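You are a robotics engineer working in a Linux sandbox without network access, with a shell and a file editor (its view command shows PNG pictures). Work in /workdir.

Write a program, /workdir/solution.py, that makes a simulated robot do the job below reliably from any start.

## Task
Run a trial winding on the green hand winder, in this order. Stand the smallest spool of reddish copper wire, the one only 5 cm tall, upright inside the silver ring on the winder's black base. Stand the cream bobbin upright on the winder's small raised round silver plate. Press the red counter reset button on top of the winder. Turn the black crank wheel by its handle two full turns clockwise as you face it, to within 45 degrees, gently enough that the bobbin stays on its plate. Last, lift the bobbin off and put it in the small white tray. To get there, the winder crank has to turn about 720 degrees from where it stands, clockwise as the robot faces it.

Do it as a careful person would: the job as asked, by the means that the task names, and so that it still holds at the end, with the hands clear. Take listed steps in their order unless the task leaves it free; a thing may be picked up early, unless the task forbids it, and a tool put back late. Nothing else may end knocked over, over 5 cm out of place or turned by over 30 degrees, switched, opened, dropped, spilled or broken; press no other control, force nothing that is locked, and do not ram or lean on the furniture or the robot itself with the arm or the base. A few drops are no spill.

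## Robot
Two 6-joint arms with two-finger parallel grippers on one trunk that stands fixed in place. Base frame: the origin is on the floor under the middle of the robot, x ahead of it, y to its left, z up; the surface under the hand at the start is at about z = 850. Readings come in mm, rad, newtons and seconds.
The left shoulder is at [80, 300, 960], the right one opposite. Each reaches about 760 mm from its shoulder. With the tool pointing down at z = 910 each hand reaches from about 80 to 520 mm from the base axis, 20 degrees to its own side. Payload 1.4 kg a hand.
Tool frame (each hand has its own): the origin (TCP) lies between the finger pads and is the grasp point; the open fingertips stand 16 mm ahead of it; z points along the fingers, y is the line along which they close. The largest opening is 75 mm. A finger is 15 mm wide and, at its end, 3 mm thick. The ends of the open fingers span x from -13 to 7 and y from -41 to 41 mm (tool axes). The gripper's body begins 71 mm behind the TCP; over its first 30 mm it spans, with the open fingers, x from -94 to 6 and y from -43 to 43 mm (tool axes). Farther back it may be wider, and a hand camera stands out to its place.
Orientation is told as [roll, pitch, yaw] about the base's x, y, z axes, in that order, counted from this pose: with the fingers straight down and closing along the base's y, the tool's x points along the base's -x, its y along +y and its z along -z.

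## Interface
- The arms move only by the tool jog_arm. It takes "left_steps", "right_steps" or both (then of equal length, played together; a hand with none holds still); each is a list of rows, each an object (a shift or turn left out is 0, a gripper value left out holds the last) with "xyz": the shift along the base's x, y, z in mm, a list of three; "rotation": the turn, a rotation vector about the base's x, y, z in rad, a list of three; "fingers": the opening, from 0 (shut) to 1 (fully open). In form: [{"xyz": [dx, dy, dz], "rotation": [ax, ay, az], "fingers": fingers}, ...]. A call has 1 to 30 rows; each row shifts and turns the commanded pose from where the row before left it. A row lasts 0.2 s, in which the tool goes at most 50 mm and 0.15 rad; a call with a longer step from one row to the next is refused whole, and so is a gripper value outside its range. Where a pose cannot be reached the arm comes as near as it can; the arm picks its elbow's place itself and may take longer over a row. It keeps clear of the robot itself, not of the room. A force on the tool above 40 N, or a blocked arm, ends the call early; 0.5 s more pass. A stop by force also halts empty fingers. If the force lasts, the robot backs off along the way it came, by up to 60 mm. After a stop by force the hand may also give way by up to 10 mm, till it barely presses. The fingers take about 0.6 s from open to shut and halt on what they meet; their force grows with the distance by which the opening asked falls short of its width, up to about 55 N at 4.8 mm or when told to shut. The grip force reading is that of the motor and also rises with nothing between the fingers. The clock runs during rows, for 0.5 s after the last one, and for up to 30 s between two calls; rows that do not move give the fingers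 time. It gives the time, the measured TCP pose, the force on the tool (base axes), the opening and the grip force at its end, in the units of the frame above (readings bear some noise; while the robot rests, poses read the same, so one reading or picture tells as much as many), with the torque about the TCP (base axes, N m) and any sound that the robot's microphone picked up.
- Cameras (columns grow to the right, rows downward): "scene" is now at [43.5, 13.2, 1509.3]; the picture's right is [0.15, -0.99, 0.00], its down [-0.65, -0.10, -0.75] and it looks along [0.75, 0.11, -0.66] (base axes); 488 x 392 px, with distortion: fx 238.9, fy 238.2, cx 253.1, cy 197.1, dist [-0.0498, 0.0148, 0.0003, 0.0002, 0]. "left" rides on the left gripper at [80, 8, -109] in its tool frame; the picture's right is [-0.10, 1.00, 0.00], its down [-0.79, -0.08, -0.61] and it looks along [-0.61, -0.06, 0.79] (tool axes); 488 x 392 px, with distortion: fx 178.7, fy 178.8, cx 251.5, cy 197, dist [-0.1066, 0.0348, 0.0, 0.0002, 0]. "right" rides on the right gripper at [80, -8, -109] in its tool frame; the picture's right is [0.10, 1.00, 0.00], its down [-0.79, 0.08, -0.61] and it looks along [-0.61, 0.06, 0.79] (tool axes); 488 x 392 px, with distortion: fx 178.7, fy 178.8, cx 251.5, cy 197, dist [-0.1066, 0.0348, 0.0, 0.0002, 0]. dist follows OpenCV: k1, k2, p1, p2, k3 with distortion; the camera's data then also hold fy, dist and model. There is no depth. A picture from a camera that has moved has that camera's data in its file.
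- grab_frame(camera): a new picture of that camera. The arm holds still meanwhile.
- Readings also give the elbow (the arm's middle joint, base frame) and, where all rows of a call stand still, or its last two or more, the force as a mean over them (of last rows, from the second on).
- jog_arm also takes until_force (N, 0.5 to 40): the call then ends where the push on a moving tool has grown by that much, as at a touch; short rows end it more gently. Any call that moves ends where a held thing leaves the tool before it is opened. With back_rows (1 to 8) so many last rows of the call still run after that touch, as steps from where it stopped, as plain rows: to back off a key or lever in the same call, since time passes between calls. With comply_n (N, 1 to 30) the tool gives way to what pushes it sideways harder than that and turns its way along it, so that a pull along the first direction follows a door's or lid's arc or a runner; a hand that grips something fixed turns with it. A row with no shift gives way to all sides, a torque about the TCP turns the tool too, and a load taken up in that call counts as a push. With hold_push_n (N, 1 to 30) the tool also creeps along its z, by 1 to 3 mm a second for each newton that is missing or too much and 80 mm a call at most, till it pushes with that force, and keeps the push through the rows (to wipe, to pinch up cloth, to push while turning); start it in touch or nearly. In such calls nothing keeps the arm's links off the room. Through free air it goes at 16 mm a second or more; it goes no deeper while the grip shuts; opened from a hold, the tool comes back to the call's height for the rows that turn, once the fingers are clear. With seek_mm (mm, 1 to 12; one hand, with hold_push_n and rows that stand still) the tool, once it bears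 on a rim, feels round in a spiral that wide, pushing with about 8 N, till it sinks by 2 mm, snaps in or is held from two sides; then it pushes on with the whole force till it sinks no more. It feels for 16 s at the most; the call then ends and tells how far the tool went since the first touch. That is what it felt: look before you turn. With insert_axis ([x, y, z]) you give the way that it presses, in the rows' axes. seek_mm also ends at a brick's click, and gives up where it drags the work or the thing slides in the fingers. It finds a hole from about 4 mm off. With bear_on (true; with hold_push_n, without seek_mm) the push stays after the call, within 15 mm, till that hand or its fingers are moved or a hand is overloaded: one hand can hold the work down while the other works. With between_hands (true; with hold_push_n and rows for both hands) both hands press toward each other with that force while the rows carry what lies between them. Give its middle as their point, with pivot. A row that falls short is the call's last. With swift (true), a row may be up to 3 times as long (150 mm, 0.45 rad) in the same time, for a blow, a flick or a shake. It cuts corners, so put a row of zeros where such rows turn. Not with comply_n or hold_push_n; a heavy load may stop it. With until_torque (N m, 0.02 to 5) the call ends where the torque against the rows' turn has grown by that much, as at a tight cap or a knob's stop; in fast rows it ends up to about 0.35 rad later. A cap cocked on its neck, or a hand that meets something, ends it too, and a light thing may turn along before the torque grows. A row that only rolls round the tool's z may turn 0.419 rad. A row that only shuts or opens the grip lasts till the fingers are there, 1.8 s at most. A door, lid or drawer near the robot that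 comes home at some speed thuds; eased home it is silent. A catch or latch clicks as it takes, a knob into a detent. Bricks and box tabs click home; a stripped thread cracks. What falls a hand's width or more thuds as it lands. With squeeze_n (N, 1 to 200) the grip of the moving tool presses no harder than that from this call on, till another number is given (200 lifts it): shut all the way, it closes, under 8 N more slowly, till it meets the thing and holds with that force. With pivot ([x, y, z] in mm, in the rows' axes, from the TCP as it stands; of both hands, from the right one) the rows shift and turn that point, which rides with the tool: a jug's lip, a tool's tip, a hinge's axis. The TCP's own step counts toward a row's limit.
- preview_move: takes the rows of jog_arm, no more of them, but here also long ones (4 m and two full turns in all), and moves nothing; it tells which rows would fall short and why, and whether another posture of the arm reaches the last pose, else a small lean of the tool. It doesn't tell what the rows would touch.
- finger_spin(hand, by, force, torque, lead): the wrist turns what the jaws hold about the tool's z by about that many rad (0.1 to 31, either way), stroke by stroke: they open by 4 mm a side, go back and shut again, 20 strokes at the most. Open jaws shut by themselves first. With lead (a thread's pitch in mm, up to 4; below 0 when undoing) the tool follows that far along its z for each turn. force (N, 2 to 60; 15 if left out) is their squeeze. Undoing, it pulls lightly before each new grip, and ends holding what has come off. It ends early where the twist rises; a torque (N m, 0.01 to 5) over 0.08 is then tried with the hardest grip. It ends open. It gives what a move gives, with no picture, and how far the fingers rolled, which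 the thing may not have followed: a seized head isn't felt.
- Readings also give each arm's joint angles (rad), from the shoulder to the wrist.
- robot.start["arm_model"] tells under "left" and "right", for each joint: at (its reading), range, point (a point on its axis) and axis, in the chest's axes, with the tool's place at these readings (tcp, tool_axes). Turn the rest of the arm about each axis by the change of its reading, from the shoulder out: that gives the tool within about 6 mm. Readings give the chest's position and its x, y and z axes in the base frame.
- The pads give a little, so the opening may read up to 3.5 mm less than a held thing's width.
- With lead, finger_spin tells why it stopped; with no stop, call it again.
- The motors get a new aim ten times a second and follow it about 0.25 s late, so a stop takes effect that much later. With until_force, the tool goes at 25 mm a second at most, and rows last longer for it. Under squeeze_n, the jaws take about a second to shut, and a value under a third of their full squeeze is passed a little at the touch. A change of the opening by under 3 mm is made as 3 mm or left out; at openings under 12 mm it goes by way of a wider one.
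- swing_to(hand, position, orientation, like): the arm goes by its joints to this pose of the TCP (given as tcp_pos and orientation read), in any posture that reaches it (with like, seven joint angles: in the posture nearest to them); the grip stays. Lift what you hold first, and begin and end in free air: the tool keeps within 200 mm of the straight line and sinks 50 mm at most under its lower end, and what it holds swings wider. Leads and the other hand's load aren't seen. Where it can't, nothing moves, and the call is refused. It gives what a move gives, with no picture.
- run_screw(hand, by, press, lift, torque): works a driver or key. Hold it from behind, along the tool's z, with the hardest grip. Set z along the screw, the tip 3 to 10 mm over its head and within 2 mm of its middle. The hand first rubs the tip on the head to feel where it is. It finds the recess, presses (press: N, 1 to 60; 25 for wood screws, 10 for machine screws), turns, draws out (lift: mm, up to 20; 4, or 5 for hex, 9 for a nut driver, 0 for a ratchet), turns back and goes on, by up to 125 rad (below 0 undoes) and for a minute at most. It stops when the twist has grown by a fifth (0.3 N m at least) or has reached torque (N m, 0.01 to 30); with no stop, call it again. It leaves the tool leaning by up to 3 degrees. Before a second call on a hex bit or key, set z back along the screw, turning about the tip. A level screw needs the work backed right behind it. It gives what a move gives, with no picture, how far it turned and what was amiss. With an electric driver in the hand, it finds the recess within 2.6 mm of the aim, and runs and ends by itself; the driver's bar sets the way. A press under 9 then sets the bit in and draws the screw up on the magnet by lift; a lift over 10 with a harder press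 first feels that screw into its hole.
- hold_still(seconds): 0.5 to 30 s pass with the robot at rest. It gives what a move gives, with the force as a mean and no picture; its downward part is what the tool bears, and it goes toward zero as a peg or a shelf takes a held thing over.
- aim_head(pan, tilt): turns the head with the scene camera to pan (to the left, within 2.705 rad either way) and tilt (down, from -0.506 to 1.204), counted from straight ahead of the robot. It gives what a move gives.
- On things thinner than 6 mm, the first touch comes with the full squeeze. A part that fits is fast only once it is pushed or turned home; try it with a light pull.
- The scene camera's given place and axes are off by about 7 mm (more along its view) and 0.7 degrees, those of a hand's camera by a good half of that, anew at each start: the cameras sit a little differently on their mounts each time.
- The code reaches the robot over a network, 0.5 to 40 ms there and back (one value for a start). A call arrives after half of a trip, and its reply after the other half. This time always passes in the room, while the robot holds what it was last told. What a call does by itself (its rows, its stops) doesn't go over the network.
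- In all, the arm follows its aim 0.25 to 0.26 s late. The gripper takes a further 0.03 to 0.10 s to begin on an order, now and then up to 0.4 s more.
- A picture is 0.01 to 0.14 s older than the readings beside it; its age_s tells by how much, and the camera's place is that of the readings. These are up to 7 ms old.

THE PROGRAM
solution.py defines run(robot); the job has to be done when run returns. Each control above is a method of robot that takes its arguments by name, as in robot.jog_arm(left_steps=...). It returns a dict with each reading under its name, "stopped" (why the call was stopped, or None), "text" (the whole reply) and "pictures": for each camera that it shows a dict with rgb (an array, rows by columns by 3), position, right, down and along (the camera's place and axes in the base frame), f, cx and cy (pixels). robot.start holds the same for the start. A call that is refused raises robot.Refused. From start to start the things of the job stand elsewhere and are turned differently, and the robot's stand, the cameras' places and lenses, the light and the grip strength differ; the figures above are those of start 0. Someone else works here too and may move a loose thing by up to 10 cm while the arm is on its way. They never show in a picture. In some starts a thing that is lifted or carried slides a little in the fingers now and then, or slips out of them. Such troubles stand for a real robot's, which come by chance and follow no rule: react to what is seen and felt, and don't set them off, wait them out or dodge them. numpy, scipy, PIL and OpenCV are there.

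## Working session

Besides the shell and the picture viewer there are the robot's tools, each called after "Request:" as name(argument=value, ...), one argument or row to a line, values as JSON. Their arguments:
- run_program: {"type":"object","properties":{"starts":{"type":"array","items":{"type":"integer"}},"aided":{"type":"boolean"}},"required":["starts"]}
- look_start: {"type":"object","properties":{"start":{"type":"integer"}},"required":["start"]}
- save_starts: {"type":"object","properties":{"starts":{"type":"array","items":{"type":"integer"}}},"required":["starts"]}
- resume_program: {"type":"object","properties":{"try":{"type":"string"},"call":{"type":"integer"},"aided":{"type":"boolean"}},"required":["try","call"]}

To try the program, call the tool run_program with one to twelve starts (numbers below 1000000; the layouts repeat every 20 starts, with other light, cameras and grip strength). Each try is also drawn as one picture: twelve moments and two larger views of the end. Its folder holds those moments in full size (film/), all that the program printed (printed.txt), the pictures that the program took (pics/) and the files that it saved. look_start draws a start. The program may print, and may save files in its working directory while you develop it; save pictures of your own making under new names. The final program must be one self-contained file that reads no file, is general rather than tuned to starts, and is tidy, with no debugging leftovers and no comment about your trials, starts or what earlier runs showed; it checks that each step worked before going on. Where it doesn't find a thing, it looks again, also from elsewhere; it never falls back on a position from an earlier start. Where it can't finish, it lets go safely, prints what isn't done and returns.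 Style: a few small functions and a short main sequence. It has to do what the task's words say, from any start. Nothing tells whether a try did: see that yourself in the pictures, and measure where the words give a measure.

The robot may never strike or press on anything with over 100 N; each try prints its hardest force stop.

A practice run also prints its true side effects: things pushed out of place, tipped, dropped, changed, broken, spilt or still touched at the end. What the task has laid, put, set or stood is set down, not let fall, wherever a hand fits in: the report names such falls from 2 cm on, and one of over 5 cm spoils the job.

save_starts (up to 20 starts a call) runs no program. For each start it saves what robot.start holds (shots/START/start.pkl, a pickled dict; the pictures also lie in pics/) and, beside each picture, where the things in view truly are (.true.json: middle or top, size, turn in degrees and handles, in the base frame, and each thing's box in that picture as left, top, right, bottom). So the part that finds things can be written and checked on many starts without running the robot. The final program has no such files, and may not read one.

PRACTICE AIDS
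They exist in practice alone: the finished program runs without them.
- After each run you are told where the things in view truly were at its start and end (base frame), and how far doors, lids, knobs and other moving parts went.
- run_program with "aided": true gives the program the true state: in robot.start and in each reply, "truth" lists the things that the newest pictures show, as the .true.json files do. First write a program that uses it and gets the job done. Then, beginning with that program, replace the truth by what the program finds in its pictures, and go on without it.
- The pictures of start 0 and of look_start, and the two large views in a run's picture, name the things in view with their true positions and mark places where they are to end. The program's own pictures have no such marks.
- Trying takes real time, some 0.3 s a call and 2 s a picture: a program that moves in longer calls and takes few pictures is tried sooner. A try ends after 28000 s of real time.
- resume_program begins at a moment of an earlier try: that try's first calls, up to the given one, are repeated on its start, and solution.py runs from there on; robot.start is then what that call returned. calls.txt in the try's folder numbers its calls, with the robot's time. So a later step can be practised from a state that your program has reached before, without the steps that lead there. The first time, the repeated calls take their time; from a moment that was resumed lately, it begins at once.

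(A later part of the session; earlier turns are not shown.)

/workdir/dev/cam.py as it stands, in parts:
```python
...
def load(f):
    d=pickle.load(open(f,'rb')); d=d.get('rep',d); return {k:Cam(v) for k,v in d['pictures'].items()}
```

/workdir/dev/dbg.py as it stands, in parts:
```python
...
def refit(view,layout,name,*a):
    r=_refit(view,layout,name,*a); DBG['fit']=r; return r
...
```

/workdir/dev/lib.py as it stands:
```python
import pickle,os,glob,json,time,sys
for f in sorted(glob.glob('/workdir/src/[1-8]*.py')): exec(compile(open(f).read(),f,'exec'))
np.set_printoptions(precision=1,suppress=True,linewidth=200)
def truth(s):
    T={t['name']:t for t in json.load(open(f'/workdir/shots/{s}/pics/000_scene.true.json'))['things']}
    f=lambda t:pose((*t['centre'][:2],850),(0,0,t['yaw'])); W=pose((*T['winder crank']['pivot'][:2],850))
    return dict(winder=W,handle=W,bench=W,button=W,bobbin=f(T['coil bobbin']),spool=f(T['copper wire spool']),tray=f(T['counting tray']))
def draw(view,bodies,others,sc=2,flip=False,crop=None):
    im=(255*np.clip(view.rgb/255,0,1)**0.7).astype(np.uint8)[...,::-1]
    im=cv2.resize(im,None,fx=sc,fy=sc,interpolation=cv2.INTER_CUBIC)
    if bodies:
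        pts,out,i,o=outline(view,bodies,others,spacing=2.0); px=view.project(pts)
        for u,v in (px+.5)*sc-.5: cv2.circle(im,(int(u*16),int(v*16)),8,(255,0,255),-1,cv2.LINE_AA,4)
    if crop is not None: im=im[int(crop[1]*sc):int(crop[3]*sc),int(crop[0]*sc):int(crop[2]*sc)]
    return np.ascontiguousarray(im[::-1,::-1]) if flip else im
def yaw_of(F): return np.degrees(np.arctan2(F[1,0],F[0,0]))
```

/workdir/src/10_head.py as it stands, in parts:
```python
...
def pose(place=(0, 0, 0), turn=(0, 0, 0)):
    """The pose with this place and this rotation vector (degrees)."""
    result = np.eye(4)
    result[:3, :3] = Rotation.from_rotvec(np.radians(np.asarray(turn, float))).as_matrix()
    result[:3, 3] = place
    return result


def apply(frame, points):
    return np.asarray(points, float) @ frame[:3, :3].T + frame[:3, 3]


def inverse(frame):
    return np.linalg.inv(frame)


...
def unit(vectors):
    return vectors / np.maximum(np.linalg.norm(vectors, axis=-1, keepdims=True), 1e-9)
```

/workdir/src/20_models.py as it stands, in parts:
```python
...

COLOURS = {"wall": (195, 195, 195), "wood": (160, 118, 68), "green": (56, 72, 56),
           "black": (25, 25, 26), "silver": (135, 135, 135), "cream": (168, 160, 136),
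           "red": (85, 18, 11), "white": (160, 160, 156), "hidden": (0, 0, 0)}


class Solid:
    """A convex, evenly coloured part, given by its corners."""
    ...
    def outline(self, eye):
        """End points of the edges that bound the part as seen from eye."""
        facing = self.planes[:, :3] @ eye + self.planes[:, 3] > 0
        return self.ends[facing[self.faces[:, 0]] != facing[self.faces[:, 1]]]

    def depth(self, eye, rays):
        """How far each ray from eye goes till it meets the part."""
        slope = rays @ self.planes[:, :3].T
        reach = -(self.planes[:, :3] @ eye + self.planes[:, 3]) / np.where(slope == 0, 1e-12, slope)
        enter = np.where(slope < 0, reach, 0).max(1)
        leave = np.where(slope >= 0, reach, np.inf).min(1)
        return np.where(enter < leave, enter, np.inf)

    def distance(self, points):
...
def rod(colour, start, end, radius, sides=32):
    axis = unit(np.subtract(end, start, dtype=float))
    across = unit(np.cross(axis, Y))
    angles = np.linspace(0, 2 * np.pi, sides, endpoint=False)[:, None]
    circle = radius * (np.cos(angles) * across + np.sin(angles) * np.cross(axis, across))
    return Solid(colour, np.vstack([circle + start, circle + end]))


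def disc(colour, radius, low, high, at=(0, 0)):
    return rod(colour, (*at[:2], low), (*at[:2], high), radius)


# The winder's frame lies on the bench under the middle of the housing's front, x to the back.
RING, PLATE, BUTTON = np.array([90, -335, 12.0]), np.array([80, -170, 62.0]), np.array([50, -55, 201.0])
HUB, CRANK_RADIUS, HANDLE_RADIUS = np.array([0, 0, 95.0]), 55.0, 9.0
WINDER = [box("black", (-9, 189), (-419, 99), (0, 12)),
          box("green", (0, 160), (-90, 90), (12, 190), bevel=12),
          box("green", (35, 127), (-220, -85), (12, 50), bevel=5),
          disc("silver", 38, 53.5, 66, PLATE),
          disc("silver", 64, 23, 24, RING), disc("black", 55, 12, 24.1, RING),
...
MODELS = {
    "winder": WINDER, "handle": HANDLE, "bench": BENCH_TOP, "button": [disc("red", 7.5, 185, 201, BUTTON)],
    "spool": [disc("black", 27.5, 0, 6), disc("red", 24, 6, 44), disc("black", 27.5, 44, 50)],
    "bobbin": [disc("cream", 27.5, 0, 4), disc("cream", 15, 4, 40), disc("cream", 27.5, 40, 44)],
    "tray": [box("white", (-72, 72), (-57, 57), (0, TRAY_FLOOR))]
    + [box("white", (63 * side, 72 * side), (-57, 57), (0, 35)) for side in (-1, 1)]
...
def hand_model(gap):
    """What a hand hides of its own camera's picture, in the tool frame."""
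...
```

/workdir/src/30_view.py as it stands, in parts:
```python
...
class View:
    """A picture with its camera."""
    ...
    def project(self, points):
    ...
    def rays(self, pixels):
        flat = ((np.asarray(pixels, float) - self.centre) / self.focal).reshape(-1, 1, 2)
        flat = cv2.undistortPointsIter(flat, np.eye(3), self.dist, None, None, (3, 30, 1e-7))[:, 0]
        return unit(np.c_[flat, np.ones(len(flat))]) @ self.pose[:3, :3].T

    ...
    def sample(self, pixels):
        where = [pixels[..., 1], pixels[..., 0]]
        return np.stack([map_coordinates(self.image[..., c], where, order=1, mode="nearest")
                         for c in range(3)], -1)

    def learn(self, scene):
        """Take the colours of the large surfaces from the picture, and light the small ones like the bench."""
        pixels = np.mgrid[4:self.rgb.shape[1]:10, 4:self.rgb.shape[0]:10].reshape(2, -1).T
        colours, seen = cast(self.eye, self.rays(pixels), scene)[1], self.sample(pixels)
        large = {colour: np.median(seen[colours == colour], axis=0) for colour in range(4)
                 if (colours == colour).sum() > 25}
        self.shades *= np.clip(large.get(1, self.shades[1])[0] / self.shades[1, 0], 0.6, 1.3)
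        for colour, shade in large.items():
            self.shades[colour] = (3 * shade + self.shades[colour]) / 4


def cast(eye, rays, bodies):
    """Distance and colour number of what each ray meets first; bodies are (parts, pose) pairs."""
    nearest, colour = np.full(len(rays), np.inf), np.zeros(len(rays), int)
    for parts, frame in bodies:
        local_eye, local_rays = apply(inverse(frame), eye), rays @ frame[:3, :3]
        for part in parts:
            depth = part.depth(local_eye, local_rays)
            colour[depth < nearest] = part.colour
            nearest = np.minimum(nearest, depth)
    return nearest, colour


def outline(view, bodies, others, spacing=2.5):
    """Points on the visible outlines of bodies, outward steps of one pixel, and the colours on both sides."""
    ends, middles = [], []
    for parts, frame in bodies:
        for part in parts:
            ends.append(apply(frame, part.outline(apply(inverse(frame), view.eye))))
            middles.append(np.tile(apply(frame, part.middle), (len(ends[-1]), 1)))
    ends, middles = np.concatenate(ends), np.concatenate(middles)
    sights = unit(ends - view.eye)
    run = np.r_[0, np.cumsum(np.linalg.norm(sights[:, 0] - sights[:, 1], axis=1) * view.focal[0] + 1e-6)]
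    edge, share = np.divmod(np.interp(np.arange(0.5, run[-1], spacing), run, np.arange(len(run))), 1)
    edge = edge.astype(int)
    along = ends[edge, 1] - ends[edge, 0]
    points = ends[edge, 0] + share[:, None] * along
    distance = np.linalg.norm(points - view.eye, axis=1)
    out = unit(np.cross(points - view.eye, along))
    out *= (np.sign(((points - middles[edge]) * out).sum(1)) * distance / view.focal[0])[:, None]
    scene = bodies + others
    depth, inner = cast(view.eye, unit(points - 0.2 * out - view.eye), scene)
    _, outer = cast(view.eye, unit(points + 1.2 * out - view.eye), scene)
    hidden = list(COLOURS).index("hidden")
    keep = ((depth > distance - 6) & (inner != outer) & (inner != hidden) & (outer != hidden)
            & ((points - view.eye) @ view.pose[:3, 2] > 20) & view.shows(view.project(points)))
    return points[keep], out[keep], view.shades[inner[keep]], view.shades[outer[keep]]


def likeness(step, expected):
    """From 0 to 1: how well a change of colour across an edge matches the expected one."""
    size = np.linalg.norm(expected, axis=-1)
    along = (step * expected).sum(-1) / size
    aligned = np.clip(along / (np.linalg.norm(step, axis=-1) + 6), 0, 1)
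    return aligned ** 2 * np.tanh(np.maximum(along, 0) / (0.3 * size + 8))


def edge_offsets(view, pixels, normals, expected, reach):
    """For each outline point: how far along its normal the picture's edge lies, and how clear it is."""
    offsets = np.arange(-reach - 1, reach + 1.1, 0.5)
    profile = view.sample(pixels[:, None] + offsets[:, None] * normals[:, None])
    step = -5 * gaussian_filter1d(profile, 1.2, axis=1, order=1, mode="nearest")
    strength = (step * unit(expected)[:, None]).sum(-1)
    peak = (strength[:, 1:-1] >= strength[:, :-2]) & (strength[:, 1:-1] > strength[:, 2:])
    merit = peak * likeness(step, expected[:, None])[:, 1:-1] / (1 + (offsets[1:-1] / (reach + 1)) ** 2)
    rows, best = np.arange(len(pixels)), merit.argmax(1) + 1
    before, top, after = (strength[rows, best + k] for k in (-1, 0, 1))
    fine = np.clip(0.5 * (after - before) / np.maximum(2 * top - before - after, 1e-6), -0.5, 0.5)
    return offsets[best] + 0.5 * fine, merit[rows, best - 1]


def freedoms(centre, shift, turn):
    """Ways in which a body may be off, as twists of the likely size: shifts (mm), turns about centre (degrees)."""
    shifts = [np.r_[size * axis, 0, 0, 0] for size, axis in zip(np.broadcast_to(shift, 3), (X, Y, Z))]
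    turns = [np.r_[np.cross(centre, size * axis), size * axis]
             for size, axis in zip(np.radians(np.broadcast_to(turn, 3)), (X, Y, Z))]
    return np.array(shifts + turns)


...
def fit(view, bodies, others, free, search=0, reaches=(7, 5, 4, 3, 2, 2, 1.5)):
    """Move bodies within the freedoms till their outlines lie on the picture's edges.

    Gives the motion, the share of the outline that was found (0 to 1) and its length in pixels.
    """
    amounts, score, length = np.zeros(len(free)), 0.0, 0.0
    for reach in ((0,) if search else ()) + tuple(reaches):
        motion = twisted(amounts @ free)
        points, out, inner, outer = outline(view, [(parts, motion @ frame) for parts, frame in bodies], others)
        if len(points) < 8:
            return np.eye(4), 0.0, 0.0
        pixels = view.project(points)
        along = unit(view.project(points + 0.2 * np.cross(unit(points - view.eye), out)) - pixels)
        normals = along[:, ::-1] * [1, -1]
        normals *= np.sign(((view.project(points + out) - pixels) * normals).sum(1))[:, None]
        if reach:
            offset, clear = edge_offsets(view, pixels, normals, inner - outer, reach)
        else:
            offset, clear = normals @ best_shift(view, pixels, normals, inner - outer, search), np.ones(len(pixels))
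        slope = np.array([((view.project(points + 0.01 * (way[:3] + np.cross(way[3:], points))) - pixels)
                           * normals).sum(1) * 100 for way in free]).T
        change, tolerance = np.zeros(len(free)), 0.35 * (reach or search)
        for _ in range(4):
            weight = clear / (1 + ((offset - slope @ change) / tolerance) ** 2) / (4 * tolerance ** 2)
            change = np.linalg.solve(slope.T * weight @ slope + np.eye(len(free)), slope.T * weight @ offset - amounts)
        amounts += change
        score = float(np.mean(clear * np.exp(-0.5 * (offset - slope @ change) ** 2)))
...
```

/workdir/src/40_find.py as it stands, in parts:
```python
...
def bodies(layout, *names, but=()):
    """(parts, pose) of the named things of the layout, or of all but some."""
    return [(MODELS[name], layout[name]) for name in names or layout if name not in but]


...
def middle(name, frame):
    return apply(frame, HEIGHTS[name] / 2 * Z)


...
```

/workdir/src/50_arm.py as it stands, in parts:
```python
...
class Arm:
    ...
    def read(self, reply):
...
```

View /workdir/dev/a.png

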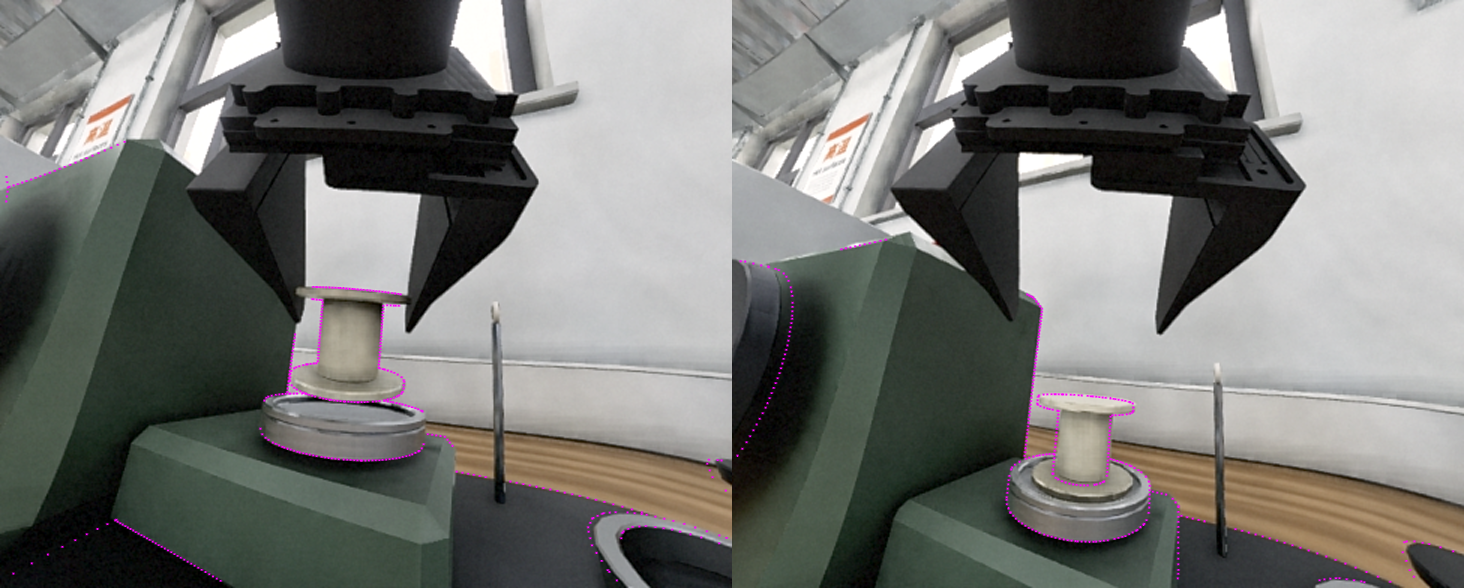

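```bash
cd /workdir; cat > dev/v7.py <<'E'
exec(open('/workdir/dev/lib.py').read())
ims=[]
for run,n in (('012_start0',81),('012_start1',75)):
    d=pickle.load(open(f'/workdir/runs/{run}/look{int(n):03d}.pkl','rb'))
    v=View(d['pic']); v.pose=d['pose']; L=d['layout']; hand=[(hand_model(d['gap']),d['tool'])]
    v.learn(bodies(L)+hand)
    print(run,dict(zip(COLOURS,v.shades.round())))
    fr,sc,ln=refit(v,L,'bobbin',L['bobbin'],hand,(9,9,5),(2,2,6),14); print(sc,ln,(fr-L['bobbin'])[:3,3])
    pts,out,i,o=outline(v,[(MODELS['bobbin'],fr)],bodies(L,but=['bobbin'])+hand)
    px=v.project(pts); nn=unit(v.project(pts+out)-px)
    a=v.sample(px-1.5*nn); b=v.sample(px+1.5*nn)
    for k in range(0,len(pts),3): print(apply(inverse(fr),pts[k]),'in',a[k],'out',b[k],'exp',i[k]-o[k],'%.2f'%likeness(a[k]-b[k],i[k]-o[k]))
    c=v.project(middle('bobbin',fr)); crop=(c[0]-70,c[1]-70,c[0]+70,c[1]+70)
    ims.append(cv2.resize(draw(v,[],[],5,True,crop),(700,700)))
cv2.imwrite('dev/a.png',np.hstack(ims))
E
python3 dev/v7.py
```

```text
012_start0 {'wall': array([171.,   0.,   1.], dtype=float32), 'wood': array([ 92.,  63., 101.], dtype=float32), 'green': array([ 35., -19.,   8.], dtype=float32), 'black': array([27., -2., -4.], dtype=float32), 'silver': array([107.,   0.,   0.], dtype=float32), 'cream': array([123.,  13.,  45.], dtype=float32), 'red': array([ 30., 107.,  64.], dtype=float32), 'white': array([126.,   0.,   6.], dtype=float32), 'hidden': array([0., 0., 0.], dtype=float32)}
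0.2202078395197725 170.0 [ 1.3 -1.   0.2]
[  9.7 -25.6   4. ] in [131.6   7.8  31.5] out [45.2  0.1  8. ] exp [15.6 12.7 44.5] 0.28
[ 14.1 -23.5   4. ] in [132.7   7.2  31.4] out [67.6 -2.2  4.4] exp [15.6 12.7 44.5] 0.37
[ 1.1 27.4  4. ] in [118.8   8.5  35.4] out [73.6  0.2  6.1] exp [15.6 12.7 44.5] 0.49
[12.1 24.6  4. ] in [105.9   9.   36.3] out [81.8  3.1 10.3] exp [15.6 12.7 44.5] 0.55
[  2.9 -14.7  11.1] in [85.2 12.2 35.3] out [101.1   5.1  23.1] exp [15.6 12.7 44.5] 0.03
[  2.9 -14.7  18.4] in [96.7 18.  45.1] out [82.8 46.3 77.7] exp [-47.8  12.7  43.5] 0.00
[  2.9 -14.7  25.7] in [94.6 10.6 35.5] out [95.4  9.5 17.1] exp [-47.8  12.7  43.5] 0.12
[  2.9 -14.7  32.9] in [79.5  7.9 28.4] out [134.9   7.6  16. ] exp [-47.8  12.7  43.5] 0.56
[-5.7 13.9 14.6] in [124.9  14.1  47.6] out [82.8 44.7 73. ] exp [ 31.3 -49.9 -56.1] 0.62
[-5.7 13.9 21.9] in [121.9  12.9  51.2] out [87.  46.8 80.7] exp [-47.8  12.7  43.5] 0.00
[-5.7 13.9 29.3] in [123.8   7.8  35.9] out [113.2   5.8  17.6] exp [-47.8  12.7  43.5] 0.01
[-5.7 13.9 36.6] in [93.4  7.5 36.3] out [142.2   7.3  25.6] exp [-47.8  12.7  43.5] 0.52
[27.1 -4.5 44. ] in [200.8  10.1  30.9] out [155.6   6.6  17.9] exp [-47.8  12.7  43.5] 0.00
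[-27.    5.1  40. ] in [151.2  12.   42. ] out [140.7   6.8  18.5] exp [-47.8  12.7  43.5] 0.02
[10.5 25.4 44. ] in [200.1  12.7  30.8] out [157.6   5.7  17.8] exp [-47.8  12.7  43.5] 0.00
[26.8 -5.9 44. ] in [201.6  10.4  30.8] out [156.6   6.5  18.6] exp [-47.8  12.7  43.5] 0.00
[-17.7 -20.9  40. ] in [134.4  16.3  43.5] out [128.5  10.4  21.7] exp [-47.8  12.7  43.5] 0.06
[-18.5  20.2  40. ] in [142.6   6.5  36.2] out [159.7   5.1  16.4] exp [-47.8  12.7  43.5] 0.47
[-13.6 -23.8  40. ] in [116.7  12.   41.7] out [145.8   8.4  14.2] exp [-47.8  12.7  43.5] 0.67
[ 2.  27.3 44. ] in [200.4  11.9  33.8] out [158.5   6.6  20.3] exp [-47.8  12.7  43.5] 0.00
[14.1 23.5 44. ] in [200.6  11.1  31.3] out [158.4   4.5  20.8] exp [-47.8  12.7  43.5] 0.00
[19.8 19.  44. ] in [201.2   9.8  30.8] out [153.7   7.2  19.3] exp [-47.8  12.7  43.5] 0.00
[27.2  3.1 44. ] in [198.2  11.5  29. ] out [149.1   6.6  20.1] exp [-47.8  12.7  43.5] 0.00
[25.5 10.3 44. ] in [197.9   9.5  31.7] out [148.8   6.5  19.8] exp [-47.8  12.7  43.5] 0.00
[-3.2 27.2 44. ] in [198.9  16.9  36.8] out [162.6   9.6  18.6] exp [-47.8  12.7  43.5] 0.00
012_start1 {'wall': array([170.,  -0.,  -0.], dtype=float32), 'wood': array([ 87.,  63., 101.], dtype=float32), 'green': array([ 36., -19.,  10.], dtype=float32), 'black': array([20., -2., -1.], dtype=float32), 'silver': array([102.,   0.,   0.], dtype=float32), 'cream': array([117.,  12.,  42.], dtype=float32), 'red': array([ 29., 102.,  61.], dtype=float32), 'white': array([120.,   0.,   6.], dtype=float32), 'hidden': array([0., 0., 0.], dtype=float32)}
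0.19599792071330563 152.5 [-4.4 -0.8 -7.1]
[  2.9 -14.7  12.1] in [93.6 12.2 42.5] out [116.4  13.4  46.4] exp [14.9 12.1 42.4] 0.00
[  2.9 -14.7  19.5] in [112.1  15.1  46.2] out [146.7  13.9  38.1] exp [14.9 12.1 42.4] 0.00
[  2.9 -14.7  26.9] in [114.8  25.5  60.5] out [85.7 53.6 88.8] exp [ 29.8 -51.3 -58.9] 0.66
[  2.9 -14.7  34.3] in [120.   22.4  57.2] out [59.9 44.5 72.9] exp [-52.6  12.3  42.5] 0.00
[-5.7 13.9 16.4] in [118.8  13.9  53.9] out [123.8  13.9  51.3] exp [14.9 12.1 42.4] 0.00
[-5.7 13.9 23.8] in [121.2  19.9  54.6] out [88.2 36.6 63.8] exp [ 29.8 -51.3 -58.9] 0.29
[-5.7 13.9 31.3] in [125.5  20.   57.8] out [81.  49.8 84. ] exp [ 29.8 -51.3 -58.9] 0.59
[  7.9 -26.2  44. ] in [123.4   7.9  21.7] out [130.2   8.1  21.3] exp [-52.6  12.3  42.5] 0.03
[ 20.8 -17.8  44. ] in [137.7  13.   40.6] out [176.5  16.   48.8] exp [-52.6  12.3  42.5] 0.19
[ 18.1 -20.5  44. ] in [113.6  10.8  31.5] out [167.3  15.7  48.2] exp [-52.6  12.3  42.5] 0.18
[25.7 -9.5 44. ] in [156.5  15.6  52.8] out [201.6  12.9  37.8] exp [-52.6  12.3  42.5] 0.62
[ 22.9 -15.2  44. ] in [160.6  16.9  48. ] out [176.5  16.1  44.6] exp [-52.6  12.3  42.5] 0.19
[ -0.9 -27.4  40. ] in [102.8   7.2  20.2] out [88.9  9.1 19.3] exp [-52.6  12.3  42.5] 0.00
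[  3.7 -27.1  40. ] in [105.2   8.   20.3] out [103.5   6.8  18.6] exp [-52.6  12.3  42.5] 0.00
[-24.3  12.6  40. ] in [62.9 43.5 73.4] out [75.4 53.4 86.6] exp [-52.6  12.3  42.5] 0.00
[17.8 20.8 44. ] in [143.8  12.1  49.5] out [208.3  14.2  34.7] exp [-52.6  12.3  42.5] 0.63
[21.9 16.5 44. ] in [161.9  13.5  45.5] out [212.9  15.   35.4] exp [-52.6  12.3  42.5] 0.55
[24.9 11.4 44. ] in [170.3  13.6  45.6] out [210.3  14.9  33. ] exp [-52.6  12.3  42.5] 0.55
[26.5  7.  44. ] in [183.9  16.   45.6] out [211.9  14.1  33.6] exp [-52.6  12.3  42.5] 0.49
[-15.3  22.9  40.4] in [49.6 29.7 46.7] out [58.3 36.  55. ] exp [-52.6  12.3  42.5] 0.00
```

View /workdir/dev/a.png

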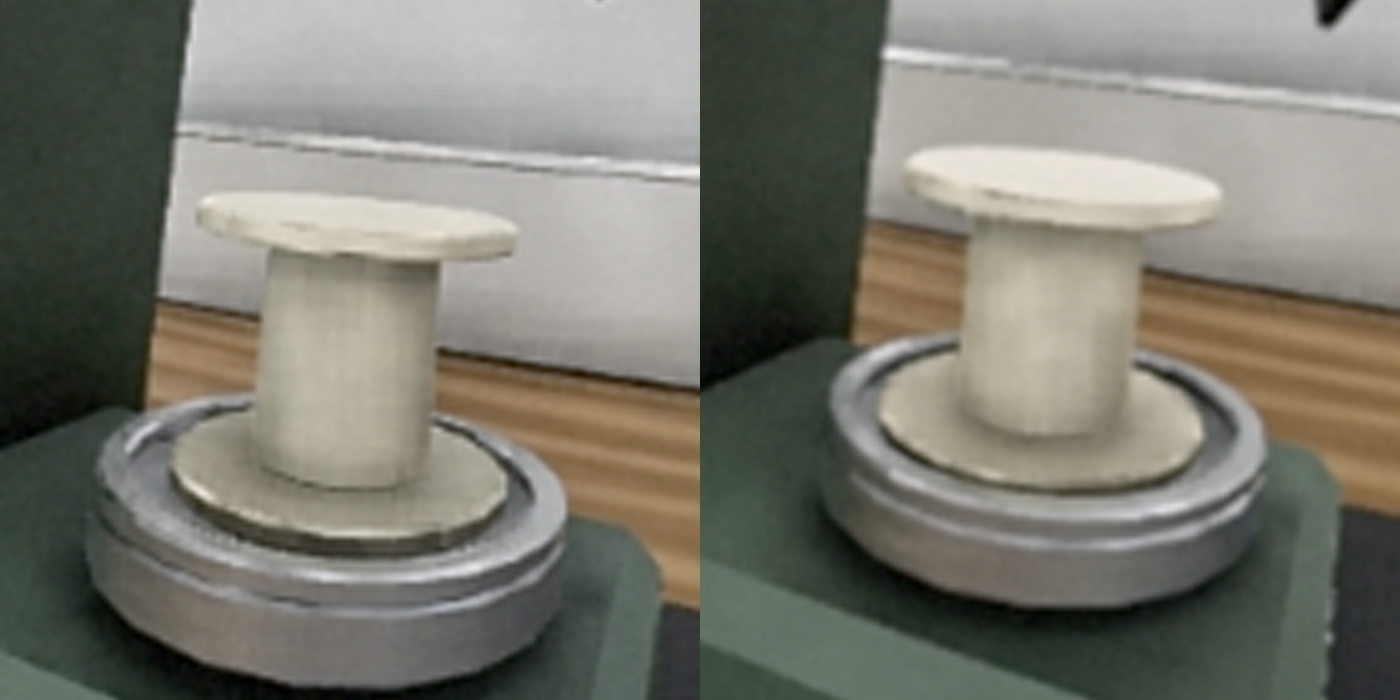

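```bash
cd /workdir; cat > dev/v8.py <<'E'
exec(open('/workdir/dev/lib.py').read())
def cast2(eye,rays,bodies):
    nearest,colour,up=np.full(len(rays),np.inf),np.zeros(len(rays),int),np.zeros(len(rays)); pid=np.zeros(len(rays),int); k=0
    for parts,frame in bodies:
        e,r=apply(inverse(frame),eye),rays@frame[:3,:3]
        for part in parts:
            k+=1
            slope=r@part.planes[:,:3].T; reach=-(part.planes[:,:3]@e+part.planes[:,3])/np.where(slope==0,1e-12,slope)
            en=np.where(slope<0,reach,0); f=en.argmax(1); d=part.depth(eye if 0 else e,r); m=d<nearest
            colour[m]=part.colour; up[m]=(part.planes[f,:3]@frame[2,:3])[m]; nearest=np.minimum(nearest,d); pid[m]=k
    return nearest,colour,up,pid
names=list(COLOURS)
for f in sorted(glob.glob('runs/012_start*/look*.pkl')):
    d=pickle.load(open(f,'rb')); v=View(d['pic']); v.pose=d['pose']; L=d['layout']
    held=[(MODELS[d['load'][0]],d['tool']@d['load'][1])] if d['load'] else []
    px=np.mgrid[2:486:2,2:390:2].reshape(2,-1).T
    dist,c,up,pid=cast2(v.eye,v.rays(px),bodies(L)+held+[(hand_model(d['gap']),d['tool'])]); s=v.sample(px)
    z=(v.eye+v.rays(px)*np.minimum(dist,1e4)[:,None])[:,2]
    out=f[-18:-4]
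    for n in('wall','wood','green','black','silver','cream','red','white'):
        out+=' |'+n[:3]
        for lo,hi in((.7,2),(-.5,.5)):
            m=(c==names.index(n))&(up>=lo)&(up<hi)
            if n=='cream' and lo>0 and m.any(): m&=z>z[m].max()-15
            if n in('wall','red') and lo>0 or n=='wood' and lo<0: continue
            out+=' %3d'%np.median(s[m,0]) if m.sum()>12 else '   -'
    print(out)
E
python3 dev/v8.py
```

```text
start0/look010 |wal 169 |woo  94 |gre  64  33 |bla  24  12 |sil 125  79 |cre 190 119 |red  17 |whi 172   -
start0/look012 |wal 161 |woo  89 |gre  60  31 |bla  22  11 |sil 113  78 |cre 181 115 |red  16 |whi 163   -
start0/look018 |wal 167 |woo  93 |gre  58  25 |bla  34  19 |sil  86  82 |cre 183 113 |red  20 |whi 100  87
start0/look021 |wal 178 |woo  93 |gre  60  21 |bla  44  21 |sil  83  97 |cre 189 117 |red  24 |whi  87 110
start0/look024 |wal 179 |woo   - |gre   -  18 |bla   -  23 |sil   -   - |cre   -  98 |red  30 |whi  84  86
start0/look029 |wal 169 |woo  93 |gre   -  13 |bla  57  23 |sil   -  72 |cre   - 101 |red  39 |whi 100  73
start0/look032 |wal 168 |woo  80 |gre  59  24 |bla  22  18 |sil 100 106 |cre   -   - |red  27 |whi   -   -
start0/look036 |wal 178 |woo  84 |gre  83  32 |bla  25  32 |sil  93 104 |cre   -   - |red  22 |whi   -   -
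start0/look040 |wal 172 |woo  80 |gre  80  30 |bla  24  38 |sil  87 102 |cre   -   - |red  22 |whi   -   -
start0/look048 |wal 171 |woo  76 |gre  57  24 |bla  26   8 |sil 113  75 |cre   -   - |red   8 |whi   -   -
start0/look054 |wal 165 |woo 110 |gre  70  30 |bla  39  17 |sil 111  83 |cre 201 115 |red   - |whi 170  79
start0/look057 |wal 166 |woo 110 |gre  63  28 |bla  51  19 |sil   -  82 |cre 190 106 |red   - |whi 150  75
start0/look060 |wal 168 |woo 127 |gre  55  27 |bla   -  20 |sil   -  84 |cre   -  85 |red   - |whi  52  69
start0/look064 |wal 166 |woo 109 |gre  61  30 |bla  50  14 |sil   -  85 |cre 121 111 |red   - |whi  99  86
start0/look067 |wal 180 |woo  87 |gre  33  27 |bla  30   - |sil 148  67 |cre 129 121 |red   - |whi   -   -
start0/look070 |wal 180 |woo  96 |gre  42  34 |bla  24  48 |sil 116  86 |cre 125 113 |red   - |whi   -   -
start0/look074 |wal 175 |woo  94 |gre  42  34 |bla  23  76 |sil 115  85 |cre 116 110 |red   - |whi   -   -
start0/look081 |wal 176 |woo  92 |gre  37  28 |bla  31  10 |sil 107  76 |cre 198 129 |red   - |whi   -   -
start1/look010 |wal 179 |woo  98 |gre  73  40 |bla  24  15 |sil 125  80 |cre 197 102 |red  24 |whi   -   -
start1/look012 |wal 171 |woo  93 |gre  70  38 |bla  22  13 |sil 118  82 |cre 188 100 |red  22 |whi   -   -
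start1/look018 |wal 172 |woo  98 |gre  75  38 |bla  47  18 |sil 120 104 |cre 196  97 |red  27 |whi   - 128
start1/look021 |wal 174 |woo  92 |gre  80  38 |bla  52   9 |sil   - 102 |cre 151  85 |red  30 |whi   -   -
start1/look024 |wal 172 |woo  91 |gre  69  38 |bla  64   7 |sil   - 112 |cre  81  80 |red  38 |whi   -   -
start1/look028 |wal 185 |woo  92 |gre 105  38 |bla  62  10 |sil   - 105 |cre 102  83 |red  41 |whi   -   -
start1/look031 |wal 180 |woo  91 |gre  52  24 |bla  26  17 |sil 107 103 |cre   -   - |red  41 |whi   -   -
start1/look034 |wal 188 |woo  95 |gre  66  32 |bla  28  32 |sil  96 115 |cre   -   - |red  38 |whi   -   -
start1/look036 |wal 176 |woo  89 |gre  60  29 |bla  25  28 |sil  90 109 |cre   -   - |red  35 |whi   -   -
start1/look043 |wal 171 |woo  76 |gre  51  23 |bla  25   6 |sil 110  61 |cre   -   - |red   6 |whi   -   -
start1/look049 |wal 158 |woo  93 |gre  61  28 |bla  34  17 |sil  90  86 |cre 179  99 |red  22 |whi 107  88
start1/look052 |wal 177 |woo  95 |gre  63  17 |bla  43  19 |sil  72  97 |cre 170 106 |red  30 |whi 147 115
start1/look055 |wal 176 |woo   - |gre   -  28 |bla   -  19 |sil   - 111 |cre   -  71 |red  43 |whi  74  81
start1/look060 |wal 192 |woo  99 |gre  89  24 |bla  48  21 |sil  83  85 |cre 129 139 |red  29 |whi 138 138
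start1/look063 |wal 186 |woo  87 |gre  36  30 |bla  27  11 |sil 139  66 |cre 147 144 |red   - |whi   -   -
start1/look066 |wal 177 |woo  91 |gre  38  33 |bla  18   4 |sil  99  78 |cre 127 131 |red   4 |whi   -   -
start1/look068 |wal 185 |woo  95 |gre  41  35 |bla  19   5 |sil 105  83 |cre 133 137 |red   4 |whi   -   -
start1/look075 |wal 177 |woo  86 |gre  41  30 |bla  25   4 |sil 116  72 |cre 211 138 |red   1 |whi   -   -
```

```bash
cd /workdir; cp -r src /tmp/src_old; cat > dev/v9.py <<'E'
"scores and errors of loose-thing fits on saved hand pictures"
import sys
src=open('/workdir/dev/lib.py').read()
if sys.argv[1]=='old': src=src.replace('/workdir/src','/tmp/src_old')
exec(src)
NAMES={'spool':'copper wire spool','bobbin':'coil bobbin','tray':'counting tray'}
rng=np.random.default_rng(0); t0=time.time(); n=0
for f in sorted(sum([glob.glob(f'/workdir/runs/{r}/look*.pkl') for r in sys.argv[2:]],[])):
    d=pickle.load(open(f,'rb')); v=View(d['pic']); v.pose=d['pose']; L=d['layout']
    hand=[(hand_model(d['gap']),d['tool'])]; held=[(MODELS[d['load'][0]],d['tool']@d['load'][1])] if d['load'] else []
    v.learn(bodies(L)+hand+held); piv=np.r_[d['truth']['winder crank']['pivot'][:2],850]
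    m,ws,wl=fit(v,bodies(L,'winder'),bodies(L,but=['winder'])+hand+held,freedoms(v.eye,4,1),6); v.pose=inverse(m)@v.pose
    out=f[-18:-4]+' W %.2f %4d'%(ws,wl)
    for name in('spool','bobbin','tray'):
        if d['load'] and d['load'][0]==name: F=held[0][1]; oth=hand; sh,tu=7,14
        elif name in L and np.linalg.norm((L[name]-d['tool'])[:3,3])<160: F=L[name]; oth=hand+held; sh,tu=(9,9,5),(2,2,6)
        else: continue
        fr,sc,ln=refit(v,L,name,pose(rng.normal(size=3)*3)@F,oth,sh,tu,14); n+=1
        e=apply(inverse(L['winder']),middle(name,fr))-(np.array(d['truth'][NAMES[name]]['centre'])-piv)
        out+=' | %s %.2f %3d %s'%(name[:3],sc,ln,e)
    print(out)
print(time.time()-t0,n)
E
python3 - <<'E'
import re
p='/workdir/src/20_models.py'; s=open(p).read()
s=s.replace('''COLOURS = {"wall": (195, 195, 195), "wood": (160, 118, 68), "green": (56, 72, 56),
           "black": (25, 25, 26), "silver": (135, 135, 135), "cream": (168, 160, 136),
           "red": (85, 18, 11), "white": (160, 160, 156), "hidden": (0, 0, 0)}
''','''COLOURS = {"wall": (195, 195, 195), "wood": (160, 118, 68), "green": (68, 82, 68),
           "black": (33, 33, 34), "silver": (145, 145, 145), "cream": (245, 237, 213),
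           "red": (110, 43, 36), "white": (205, 205, 201), "hidden": (0, 0, 0)}
SIDE_LIGHT = 0.6    # the brightness of an upright face, as a share of a level one's
''')
s=s.replace('''        """How far each ray from eye goes till it meets the part."""
        slope = rays @ self.planes[:, :3].T
        reach = -(self.planes[:, :3] @ eye + self.planes[:, 3]) / np.where(slope == 0, 1e-12, slope)
        enter = np.where(slope < 0, reach, 0).max(1)
        leave = np.where(slope >= 0, reach, np.inf).min(1)
        return np.where(enter < leave, enter, np.inf)
''','''        """How far each ray from eye goes till it meets the part, and the normal of the face that it meets."""
        slope = rays @ self.planes[:, :3].T
        reach = -(self.planes[:, :3] @ eye + self.planes[:, 3]) / np.where(slope == 0, 1e-12, slope)
        enter = np.where(slope < 0, reach, 0)
        face, enter = enter.argmax(1), enter.max(1)
        leave = np.where(slope >= 0, reach, np.inf).min(1)
        return np.where(enter < leave, enter, np.inf), self.planes[face, :3]
''')
s=s.replace('''    return rod(colour, (*at[:2], low), (*at[:2], high), radius)
''','''    return rod(colour, (*at[:2], low), (*at[:2], high), radius)


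def hoop(colour, radii, low, high, at):
    """A flat ring, as a list of convex pieces."""
    return [Solid(colour, [(at[0] + radius * np.cos(angle), at[1] + radius * np.sin(angle), z)
                           for radius in radii for z in (low, high) for angle in np.radians(first + np.arange(0, 37, 12))])
            for first in range(0, 360, 36)]
''')
s=s.replace('''disc("silver", 38, 53.5, 66, PLATE),''','''disc("silver", 38, 53.5, 62, PLATE), *hoop("silver", (34, 38), 62, 66, PLATE),''')
open(p,'w').write(s)
p='/workdir/src/30_view.py'; s=open(p).read()
s=s.replace('''        colours, seen = cast(self.eye, self.rays(pixels), scene)[1], self.sample(pixels)
        large''','''        _, colours, light = cast(self.eye, self.rays(pixels), scene)
        seen = self.sample(pixels) / light
        large''')
s=s.replace('''    """Distance and colour number of what each ray meets first; bodies are (parts, pose) pairs."""
    nearest, colour = np.full(len(rays), np.inf), np.zeros(len(rays), int)
''','''    """Distance, colour number and lighting of what each ray meets first; bodies are (parts, pose) pairs."""
    nearest, colour, light = np.full(len(rays), np.inf), np.zeros(len(rays), int), np.ones((len(rays), 3))
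''')
s=s.replace('''            depth = part.depth(local_eye, local_rays)
            colour[depth < nearest] = part.colour
            nearest = np.minimum(nearest, depth)
    return nearest, colour
''','''            depth, normals = part.depth(local_eye, local_rays)
            met = depth < nearest
            nearest[met], colour[met] = depth[met], part.colour
            light[met, 0] = SIDE_LIGHT + (1 - SIDE_LIGHT) * np.maximum(normals[met] @ frame[2, :3], 0)
    return nearest, colour, light
''')
s=s.replace('''    depth, inner = cast(view.eye, unit(points - 0.2 * out - view.eye), scene)
    _, outer = cast(''','''    depth, inner, inner_light = cast(view.eye, unit(points - 0.2 * out - view.eye), scene)
    _, outer, outer_light = cast(''')
s=s.replace('''    return points[keep], out[keep], view.shades[inner[keep]], view.shades[outer[keep]]''','''    return points[keep], out[keep], (view.shades[inner] * inner_light - view.shades[outer] * outer_light)[keep]''')
s=s.replace('''points, out, inner, outer = outline(view''','''points, out, expected = outline(view''').replace('inner - outer, reach','expected, reach').replace('inner - outer, search','expected, search')
s=s.replace('''outward steps of one pixel, and the colours on both sides."""''','''outward steps of one pixel, and the change of colour inward."""''')
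open(p,'w').write(s)
E
sed -i 's/pts,out,i,o=outline/pts,out,i=outline/' dev/lib.py
python3 dev/v9.py old 012_start0 012_start1 > /tmp/o.txt & python3 dev/v9.py new 012_start0 012_start1 > /tmp/n.txt; wait; paste -d'\n' /tmp/o.txt /tmp/n.txt
```

```text
start0/look010 W 0.58  852
start0/look010 W 0.56  860
start0/look012 W 0.57  852
start0/look012 W 0.55  862
start0/look018 W 0.53  732 | spo 0.53 242 [-2.1  0.7  1.1] | tra 0.51 315 [-1.5  1.   0.8]
start0/look018 W 0.51  755 | spo 0.58 230 [-1.1  1.   0.4] | tra 0.71 315 [-1.2  1.1  0.7]
start0/look021 W 0.50  717 | spo 0.56 245 [-1.4  1.5 -1.6] | bob 0.55 115 [-0.1  1.  -1.8] | tra 0.50 300 [-4.  -2.6 -1.1]
start0/look021 W 0.52  722 | spo 0.60 245 [-1.6  1.5 -1.4] | bob 0.65 115 [-0.   1.3 -1.8] | tra 0.74 300 [-3.9 -2.6 -1.2]
start0/look024 W 0.51   80 | spo 0.69 177 [-4.4  1.1 -2.3] | bob 0.53  65 [ 2.2  3.2 -1.7] | tra 0.00   0 [ 3.3 -3.1  1.7]
start0/look024 W 0.53   87 | spo 0.73 165 [-6.5  0.7 -2.7] | bob 0.51  65 [ 1.7  2.7 -1.8] | tra 0.52  62 [ 3.1 -3.1 -1.4]
start0/look029 W 0.42  237 | spo 0.68 145 [-7.1  3.7 -0.9] | bob 0.48 105 [-1.   1.  -0.2] | tra 0.64 360 [-0.7  3.9 -0.4]
start0/look029 W 0.43  240 | spo 0.76 122 [-6.7  0.1 -1.3] | bob 0.32  52 [-1.4  1.   0. ] | tra 0.77 365 [-1.4  2.8 -0.6]
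start0/look032 W 0.64  815 | spo 0.60 292 [0.8 0.7 0.1]
start0/look032 W 0.62  875 | spo 0.58 297 [ 0.7 -0.6  0.1]
start0/look036 W 0.62  757 | spo 0.49 250 [ 0.6 -0.5  0.8]
start0/look036 W 0.61  775 | spo 0.50 255 [ 0.6 -0.4  0.8]
start0/look040 W 0.61  782 | spo 0.54 265 [ 0.4 -1.1  0.4]
start0/look040 W 0.62  787 | spo 0.54 262 [ 0.5 -1.1  0.5]
start0/look048 W 0.62  515 | spo 0.51 170 [ 1.1 -0.3 -0.5]
start0/look048 W 0.60  525 | spo 0.50 172 [ 0.9 -0.2 -0.4]
start0/look054 W 0.47  727 | bob 0.56 177 [-0.9 -0.9 -0.4] | tra 0.54 212 [ 0.3 -0.4 -1.1]
start0/look054 W 0.46  740 | bob 0.63 177 [-0.9 -0.8 -0.5] | tra 0.76 210 [ 0.3 -0.4 -1.1]
start0/look057 W 0.35  505 | bob 0.51 270 [-2.   1.7  0.7]
start0/look057 W 0.32  467 | bob 0.55 272 [-1.7  0.9  2. ]
start0/look060 W 0.42  240 | bob 0.51 107 [-5.9 -0.9 -0.7]
start0/look060 W 0.42  247 | bob 0.52 117 [-6.6 -1.5 -0.7]
start0/look064 W 0.39  435 | bob 0.54 267 [-1.4  3.4  1. ]
start0/look064 W 0.39  452 | bob 0.55 267 [-1.5  3.2  1. ]
start0/look067 W 0.62  397 | bob 0.60 272 [-0.9  0.2 -0.4]
start0/look067 W 0.56  417 | bob 0.64 270 [-1.   0.2 -0.3]
start0/look070 W 0.53  535 | bob 0.51 262 [-0.5  0.6  0. ]
start0/look070 W 0.45  547 | bob 0.53 270 [-0.9  0.6  0.2]
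start0/look074 W 0.53  487 | bob 0.51 287 [-0.9  0.5  0.2]
start0/look074 W 0.41  550 | bob 0.56 285 [-1.1  0.8  0.5]
start0/look081 W 0.54  490 | bob 0.22 190 [-2.2 -1.1  0.3]
start0/look081 W 0.44  557 | bob 0.32 202 [-2.7 -1.5  0.4]
start1/look010 W 0.55  847
start1/look010 W 0.54  845
start1/look012 W 0.55  842
start1/look012 W 0.53  835
start1/look018 W 0.53  602 | spo 0.66 297 [-2.2 -0.5  0.8]
start1/look018 W 0.49  642 | spo 0.65 297 [-2.2 -0.5  0.8]
start1/look021 W 0.47  470 | spo 0.57 362 [-0.9  1.1 -0.4] | bob 0.55  72 [-1.4  0.4 -0.3]
start1/look021 W 0.46  480 | spo 0.60 285 [-1.6  0.8  0.3] | bob 0.60  75 [-1.8 -0.1 -0.1]
start1/look024 W 0.40  402 | spo 0.61 352 [ 0.7  0.8 -1. ] | bob 0.63 157 [-1.6 -0.1 -1.6]
start1/look024 W 0.39  402 | spo 0.61 352 [ 0.6  0.9 -1. ] | bob 0.67 155 [-1.6  0.1 -1.6]
start1/look028 W 0.41  422 | spo 0.54 347 [ 1.1  1.2 -1.4] | bob 0.65 152 [-1.8 -0.9 -0.9]
start1/look028 W 0.40  440 | spo 0.55 337 [ 0.6  1.  -1.1] | bob 0.67 152 [-2.3 -0.8 -0.7]
start1/look031 W 0.63  805 | spo 0.65 275 [ 1.2  0.3 -0.3]
start1/look031 W 0.62  840 | spo 0.66 270 [ 1.2  0.4 -0.3]
start1/look034 W 0.60  782 | spo 0.59 247 [ 1.4 -1.   0. ]
start1/look034 W 0.60  800 | spo 0.60 252 [ 1.4 -1.   0.2]
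start1/look036 W 0.59  782 | spo 0.59 255 [ 1.3 -0.4  0.2]
start1/look036 W 0.59  797 | spo 0.60 250 [ 1.3 -0.7  0.4]
start1/look043 W 0.59  505 | spo 0.45 195 [-1.4 -0.5  0.2]
start1/look043 W 0.58  522 | spo 0.46 195 [-1.7 -0.3  0.4]
start1/look049 W 0.49  782 | bob 0.57 217 [-1.5  0.7  0.1] | tra 0.63 287 [-1.9  0.8  0.3]
start1/look049 W 0.48  830 | bob 0.59 212 [-1.9  0.6  0.2] | tra 0.77 287 [-1.9  0.8  0.3]
start1/look052 W 0.47  762 | bob 0.55 242 [-1.9  1.2 -0.8] | tra 0.01 287 [ 0.9 -3.5  4. ]
start1/look052 W 0.48  760 | bob 0.60 245 [-1.9  1.4 -0.9] | tra 0.01 272 [-0.9 -5.2  3.8]
start1/look055 W 0.58  172 | bob 0.33  97 [-0.5  1.1  0.7] | tra 0.39 280 [1.7 1.  0.2]
start1/look055 W 0.59  177 | bob 0.41  97 [-1.7  1.4  0.6] | tra 0.63 267 [1.4 0.5 0.1]
start1/look060 W 0.45  762 | bob 0.51 277 [-0.8  1.6 -1.3]
start1/look060 W 0.46  760 | bob 0.49 267 [-1.1  1.7 -1.4]
start1/look063 W 0.56  520 | bob 0.31 260 [ 0.2 -0.2  0.4]
start1/look063 W 0.52  555 | bob 0.35 287 [-0.2 -0.4  0.3]
start1/look066 W 0.53  617 | bob 0.44 275 [1.  0.4 0.4]
start1/look066 W 0.46  632 | bob 0.47 280 [0.2 0.1 0.2]
start1/look068 W 0.55  607 | bob 0.45 280 [0.8 0.4 0.5]
start1/look068 W 0.47  632 | bob 0.47 272 [0.2 0.2 0.3]
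start1/look075 W 0.50  630 | bob 0.18 147 [-2.2 -0.5 -6.8]
start1/look075 W 0.43  697 | bob 0.24 202 [-0.8 -0.4  0.6]
9.959122896194458 46
13.919215440750122 46
```

```bash
cd /workdir; cat > dev/v7.py <<'E'
"per-point match of outlines: green = found, red = not"
exec(open('/workdir/dev/lib.py').read())
ims=[]; name=sys.argv[1]; R=int(sys.argv[2])
for a in sys.argv[3:]:
    run,n=a.split(':')
    d=pickle.load(open(f'/workdir/runs/{run}/look{int(n):03d}.pkl','rb'))
    v=View(d['pic']); v.pose=d['pose']; L=d['layout']; hand=[(hand_model(d['gap']),d['tool'])]
    held=d['load'] and d['load'][0]==name
    if held: L[name]=d['tool']@d['load'][1]
    v.learn(bodies(L)+hand)
    fr,sc,ln=refit(v,L,name,L[name],hand,*((7,14) if held else((9,9,5),(2,2,6))),14); print(sc,ln,(fr-L[name])[:3,3]); L[name]=fr
    pts,out,ex=outline(v,bodies(L,name,'winder'),bodies(L,but=[name,'winder'])+hand)
    px=v.project(pts); nn=unit(v.project(pts+out)-px)
    off,cl=edge_offsets(v,px,nn,ex,1.5)
    S=350/R; im=draw(v,[],[],S)
    for p,c,o in zip((px+.5)*S-.5,cl,off):
        c=min(1,1.4*c*np.exp(-.5*o*o)); cv2.circle(im,(int(p[0]),int(p[1])),3,(0,int(255*c),int(255*(1-c))),-1)
    c=(v.project(middle(name,fr))*S).astype(int); im=np.pad(im,((350,350),(350,350),(0,0)))
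    ims.append(np.ascontiguousarray(im[c[1]:c[1]+700,c[0]:c[0]+700][::-1,::-1]))
while len(ims)%2: ims.append(0*ims[0])
cv2.imwrite('/workdir/dev/a.png',np.vstack([np.hstack(ims[i:i+2]) for i in range(0,len(ims),2)]))
E
python3 dev/v7.py bobbin 70 012_start0:81 012_start1:75 012_start0:74 012_start1:63
```

```text
0.3301734542389111 207.5 [ 0.7 -1.2  0.5]
0.24576641577256347 202.5 [-2.6 -0.2  0.9]
0.5759448689073413 292.5 [0.  0.1 0.4]
0.3406498983059857 267.5 [ 0.8  0.1 -0.2]
```

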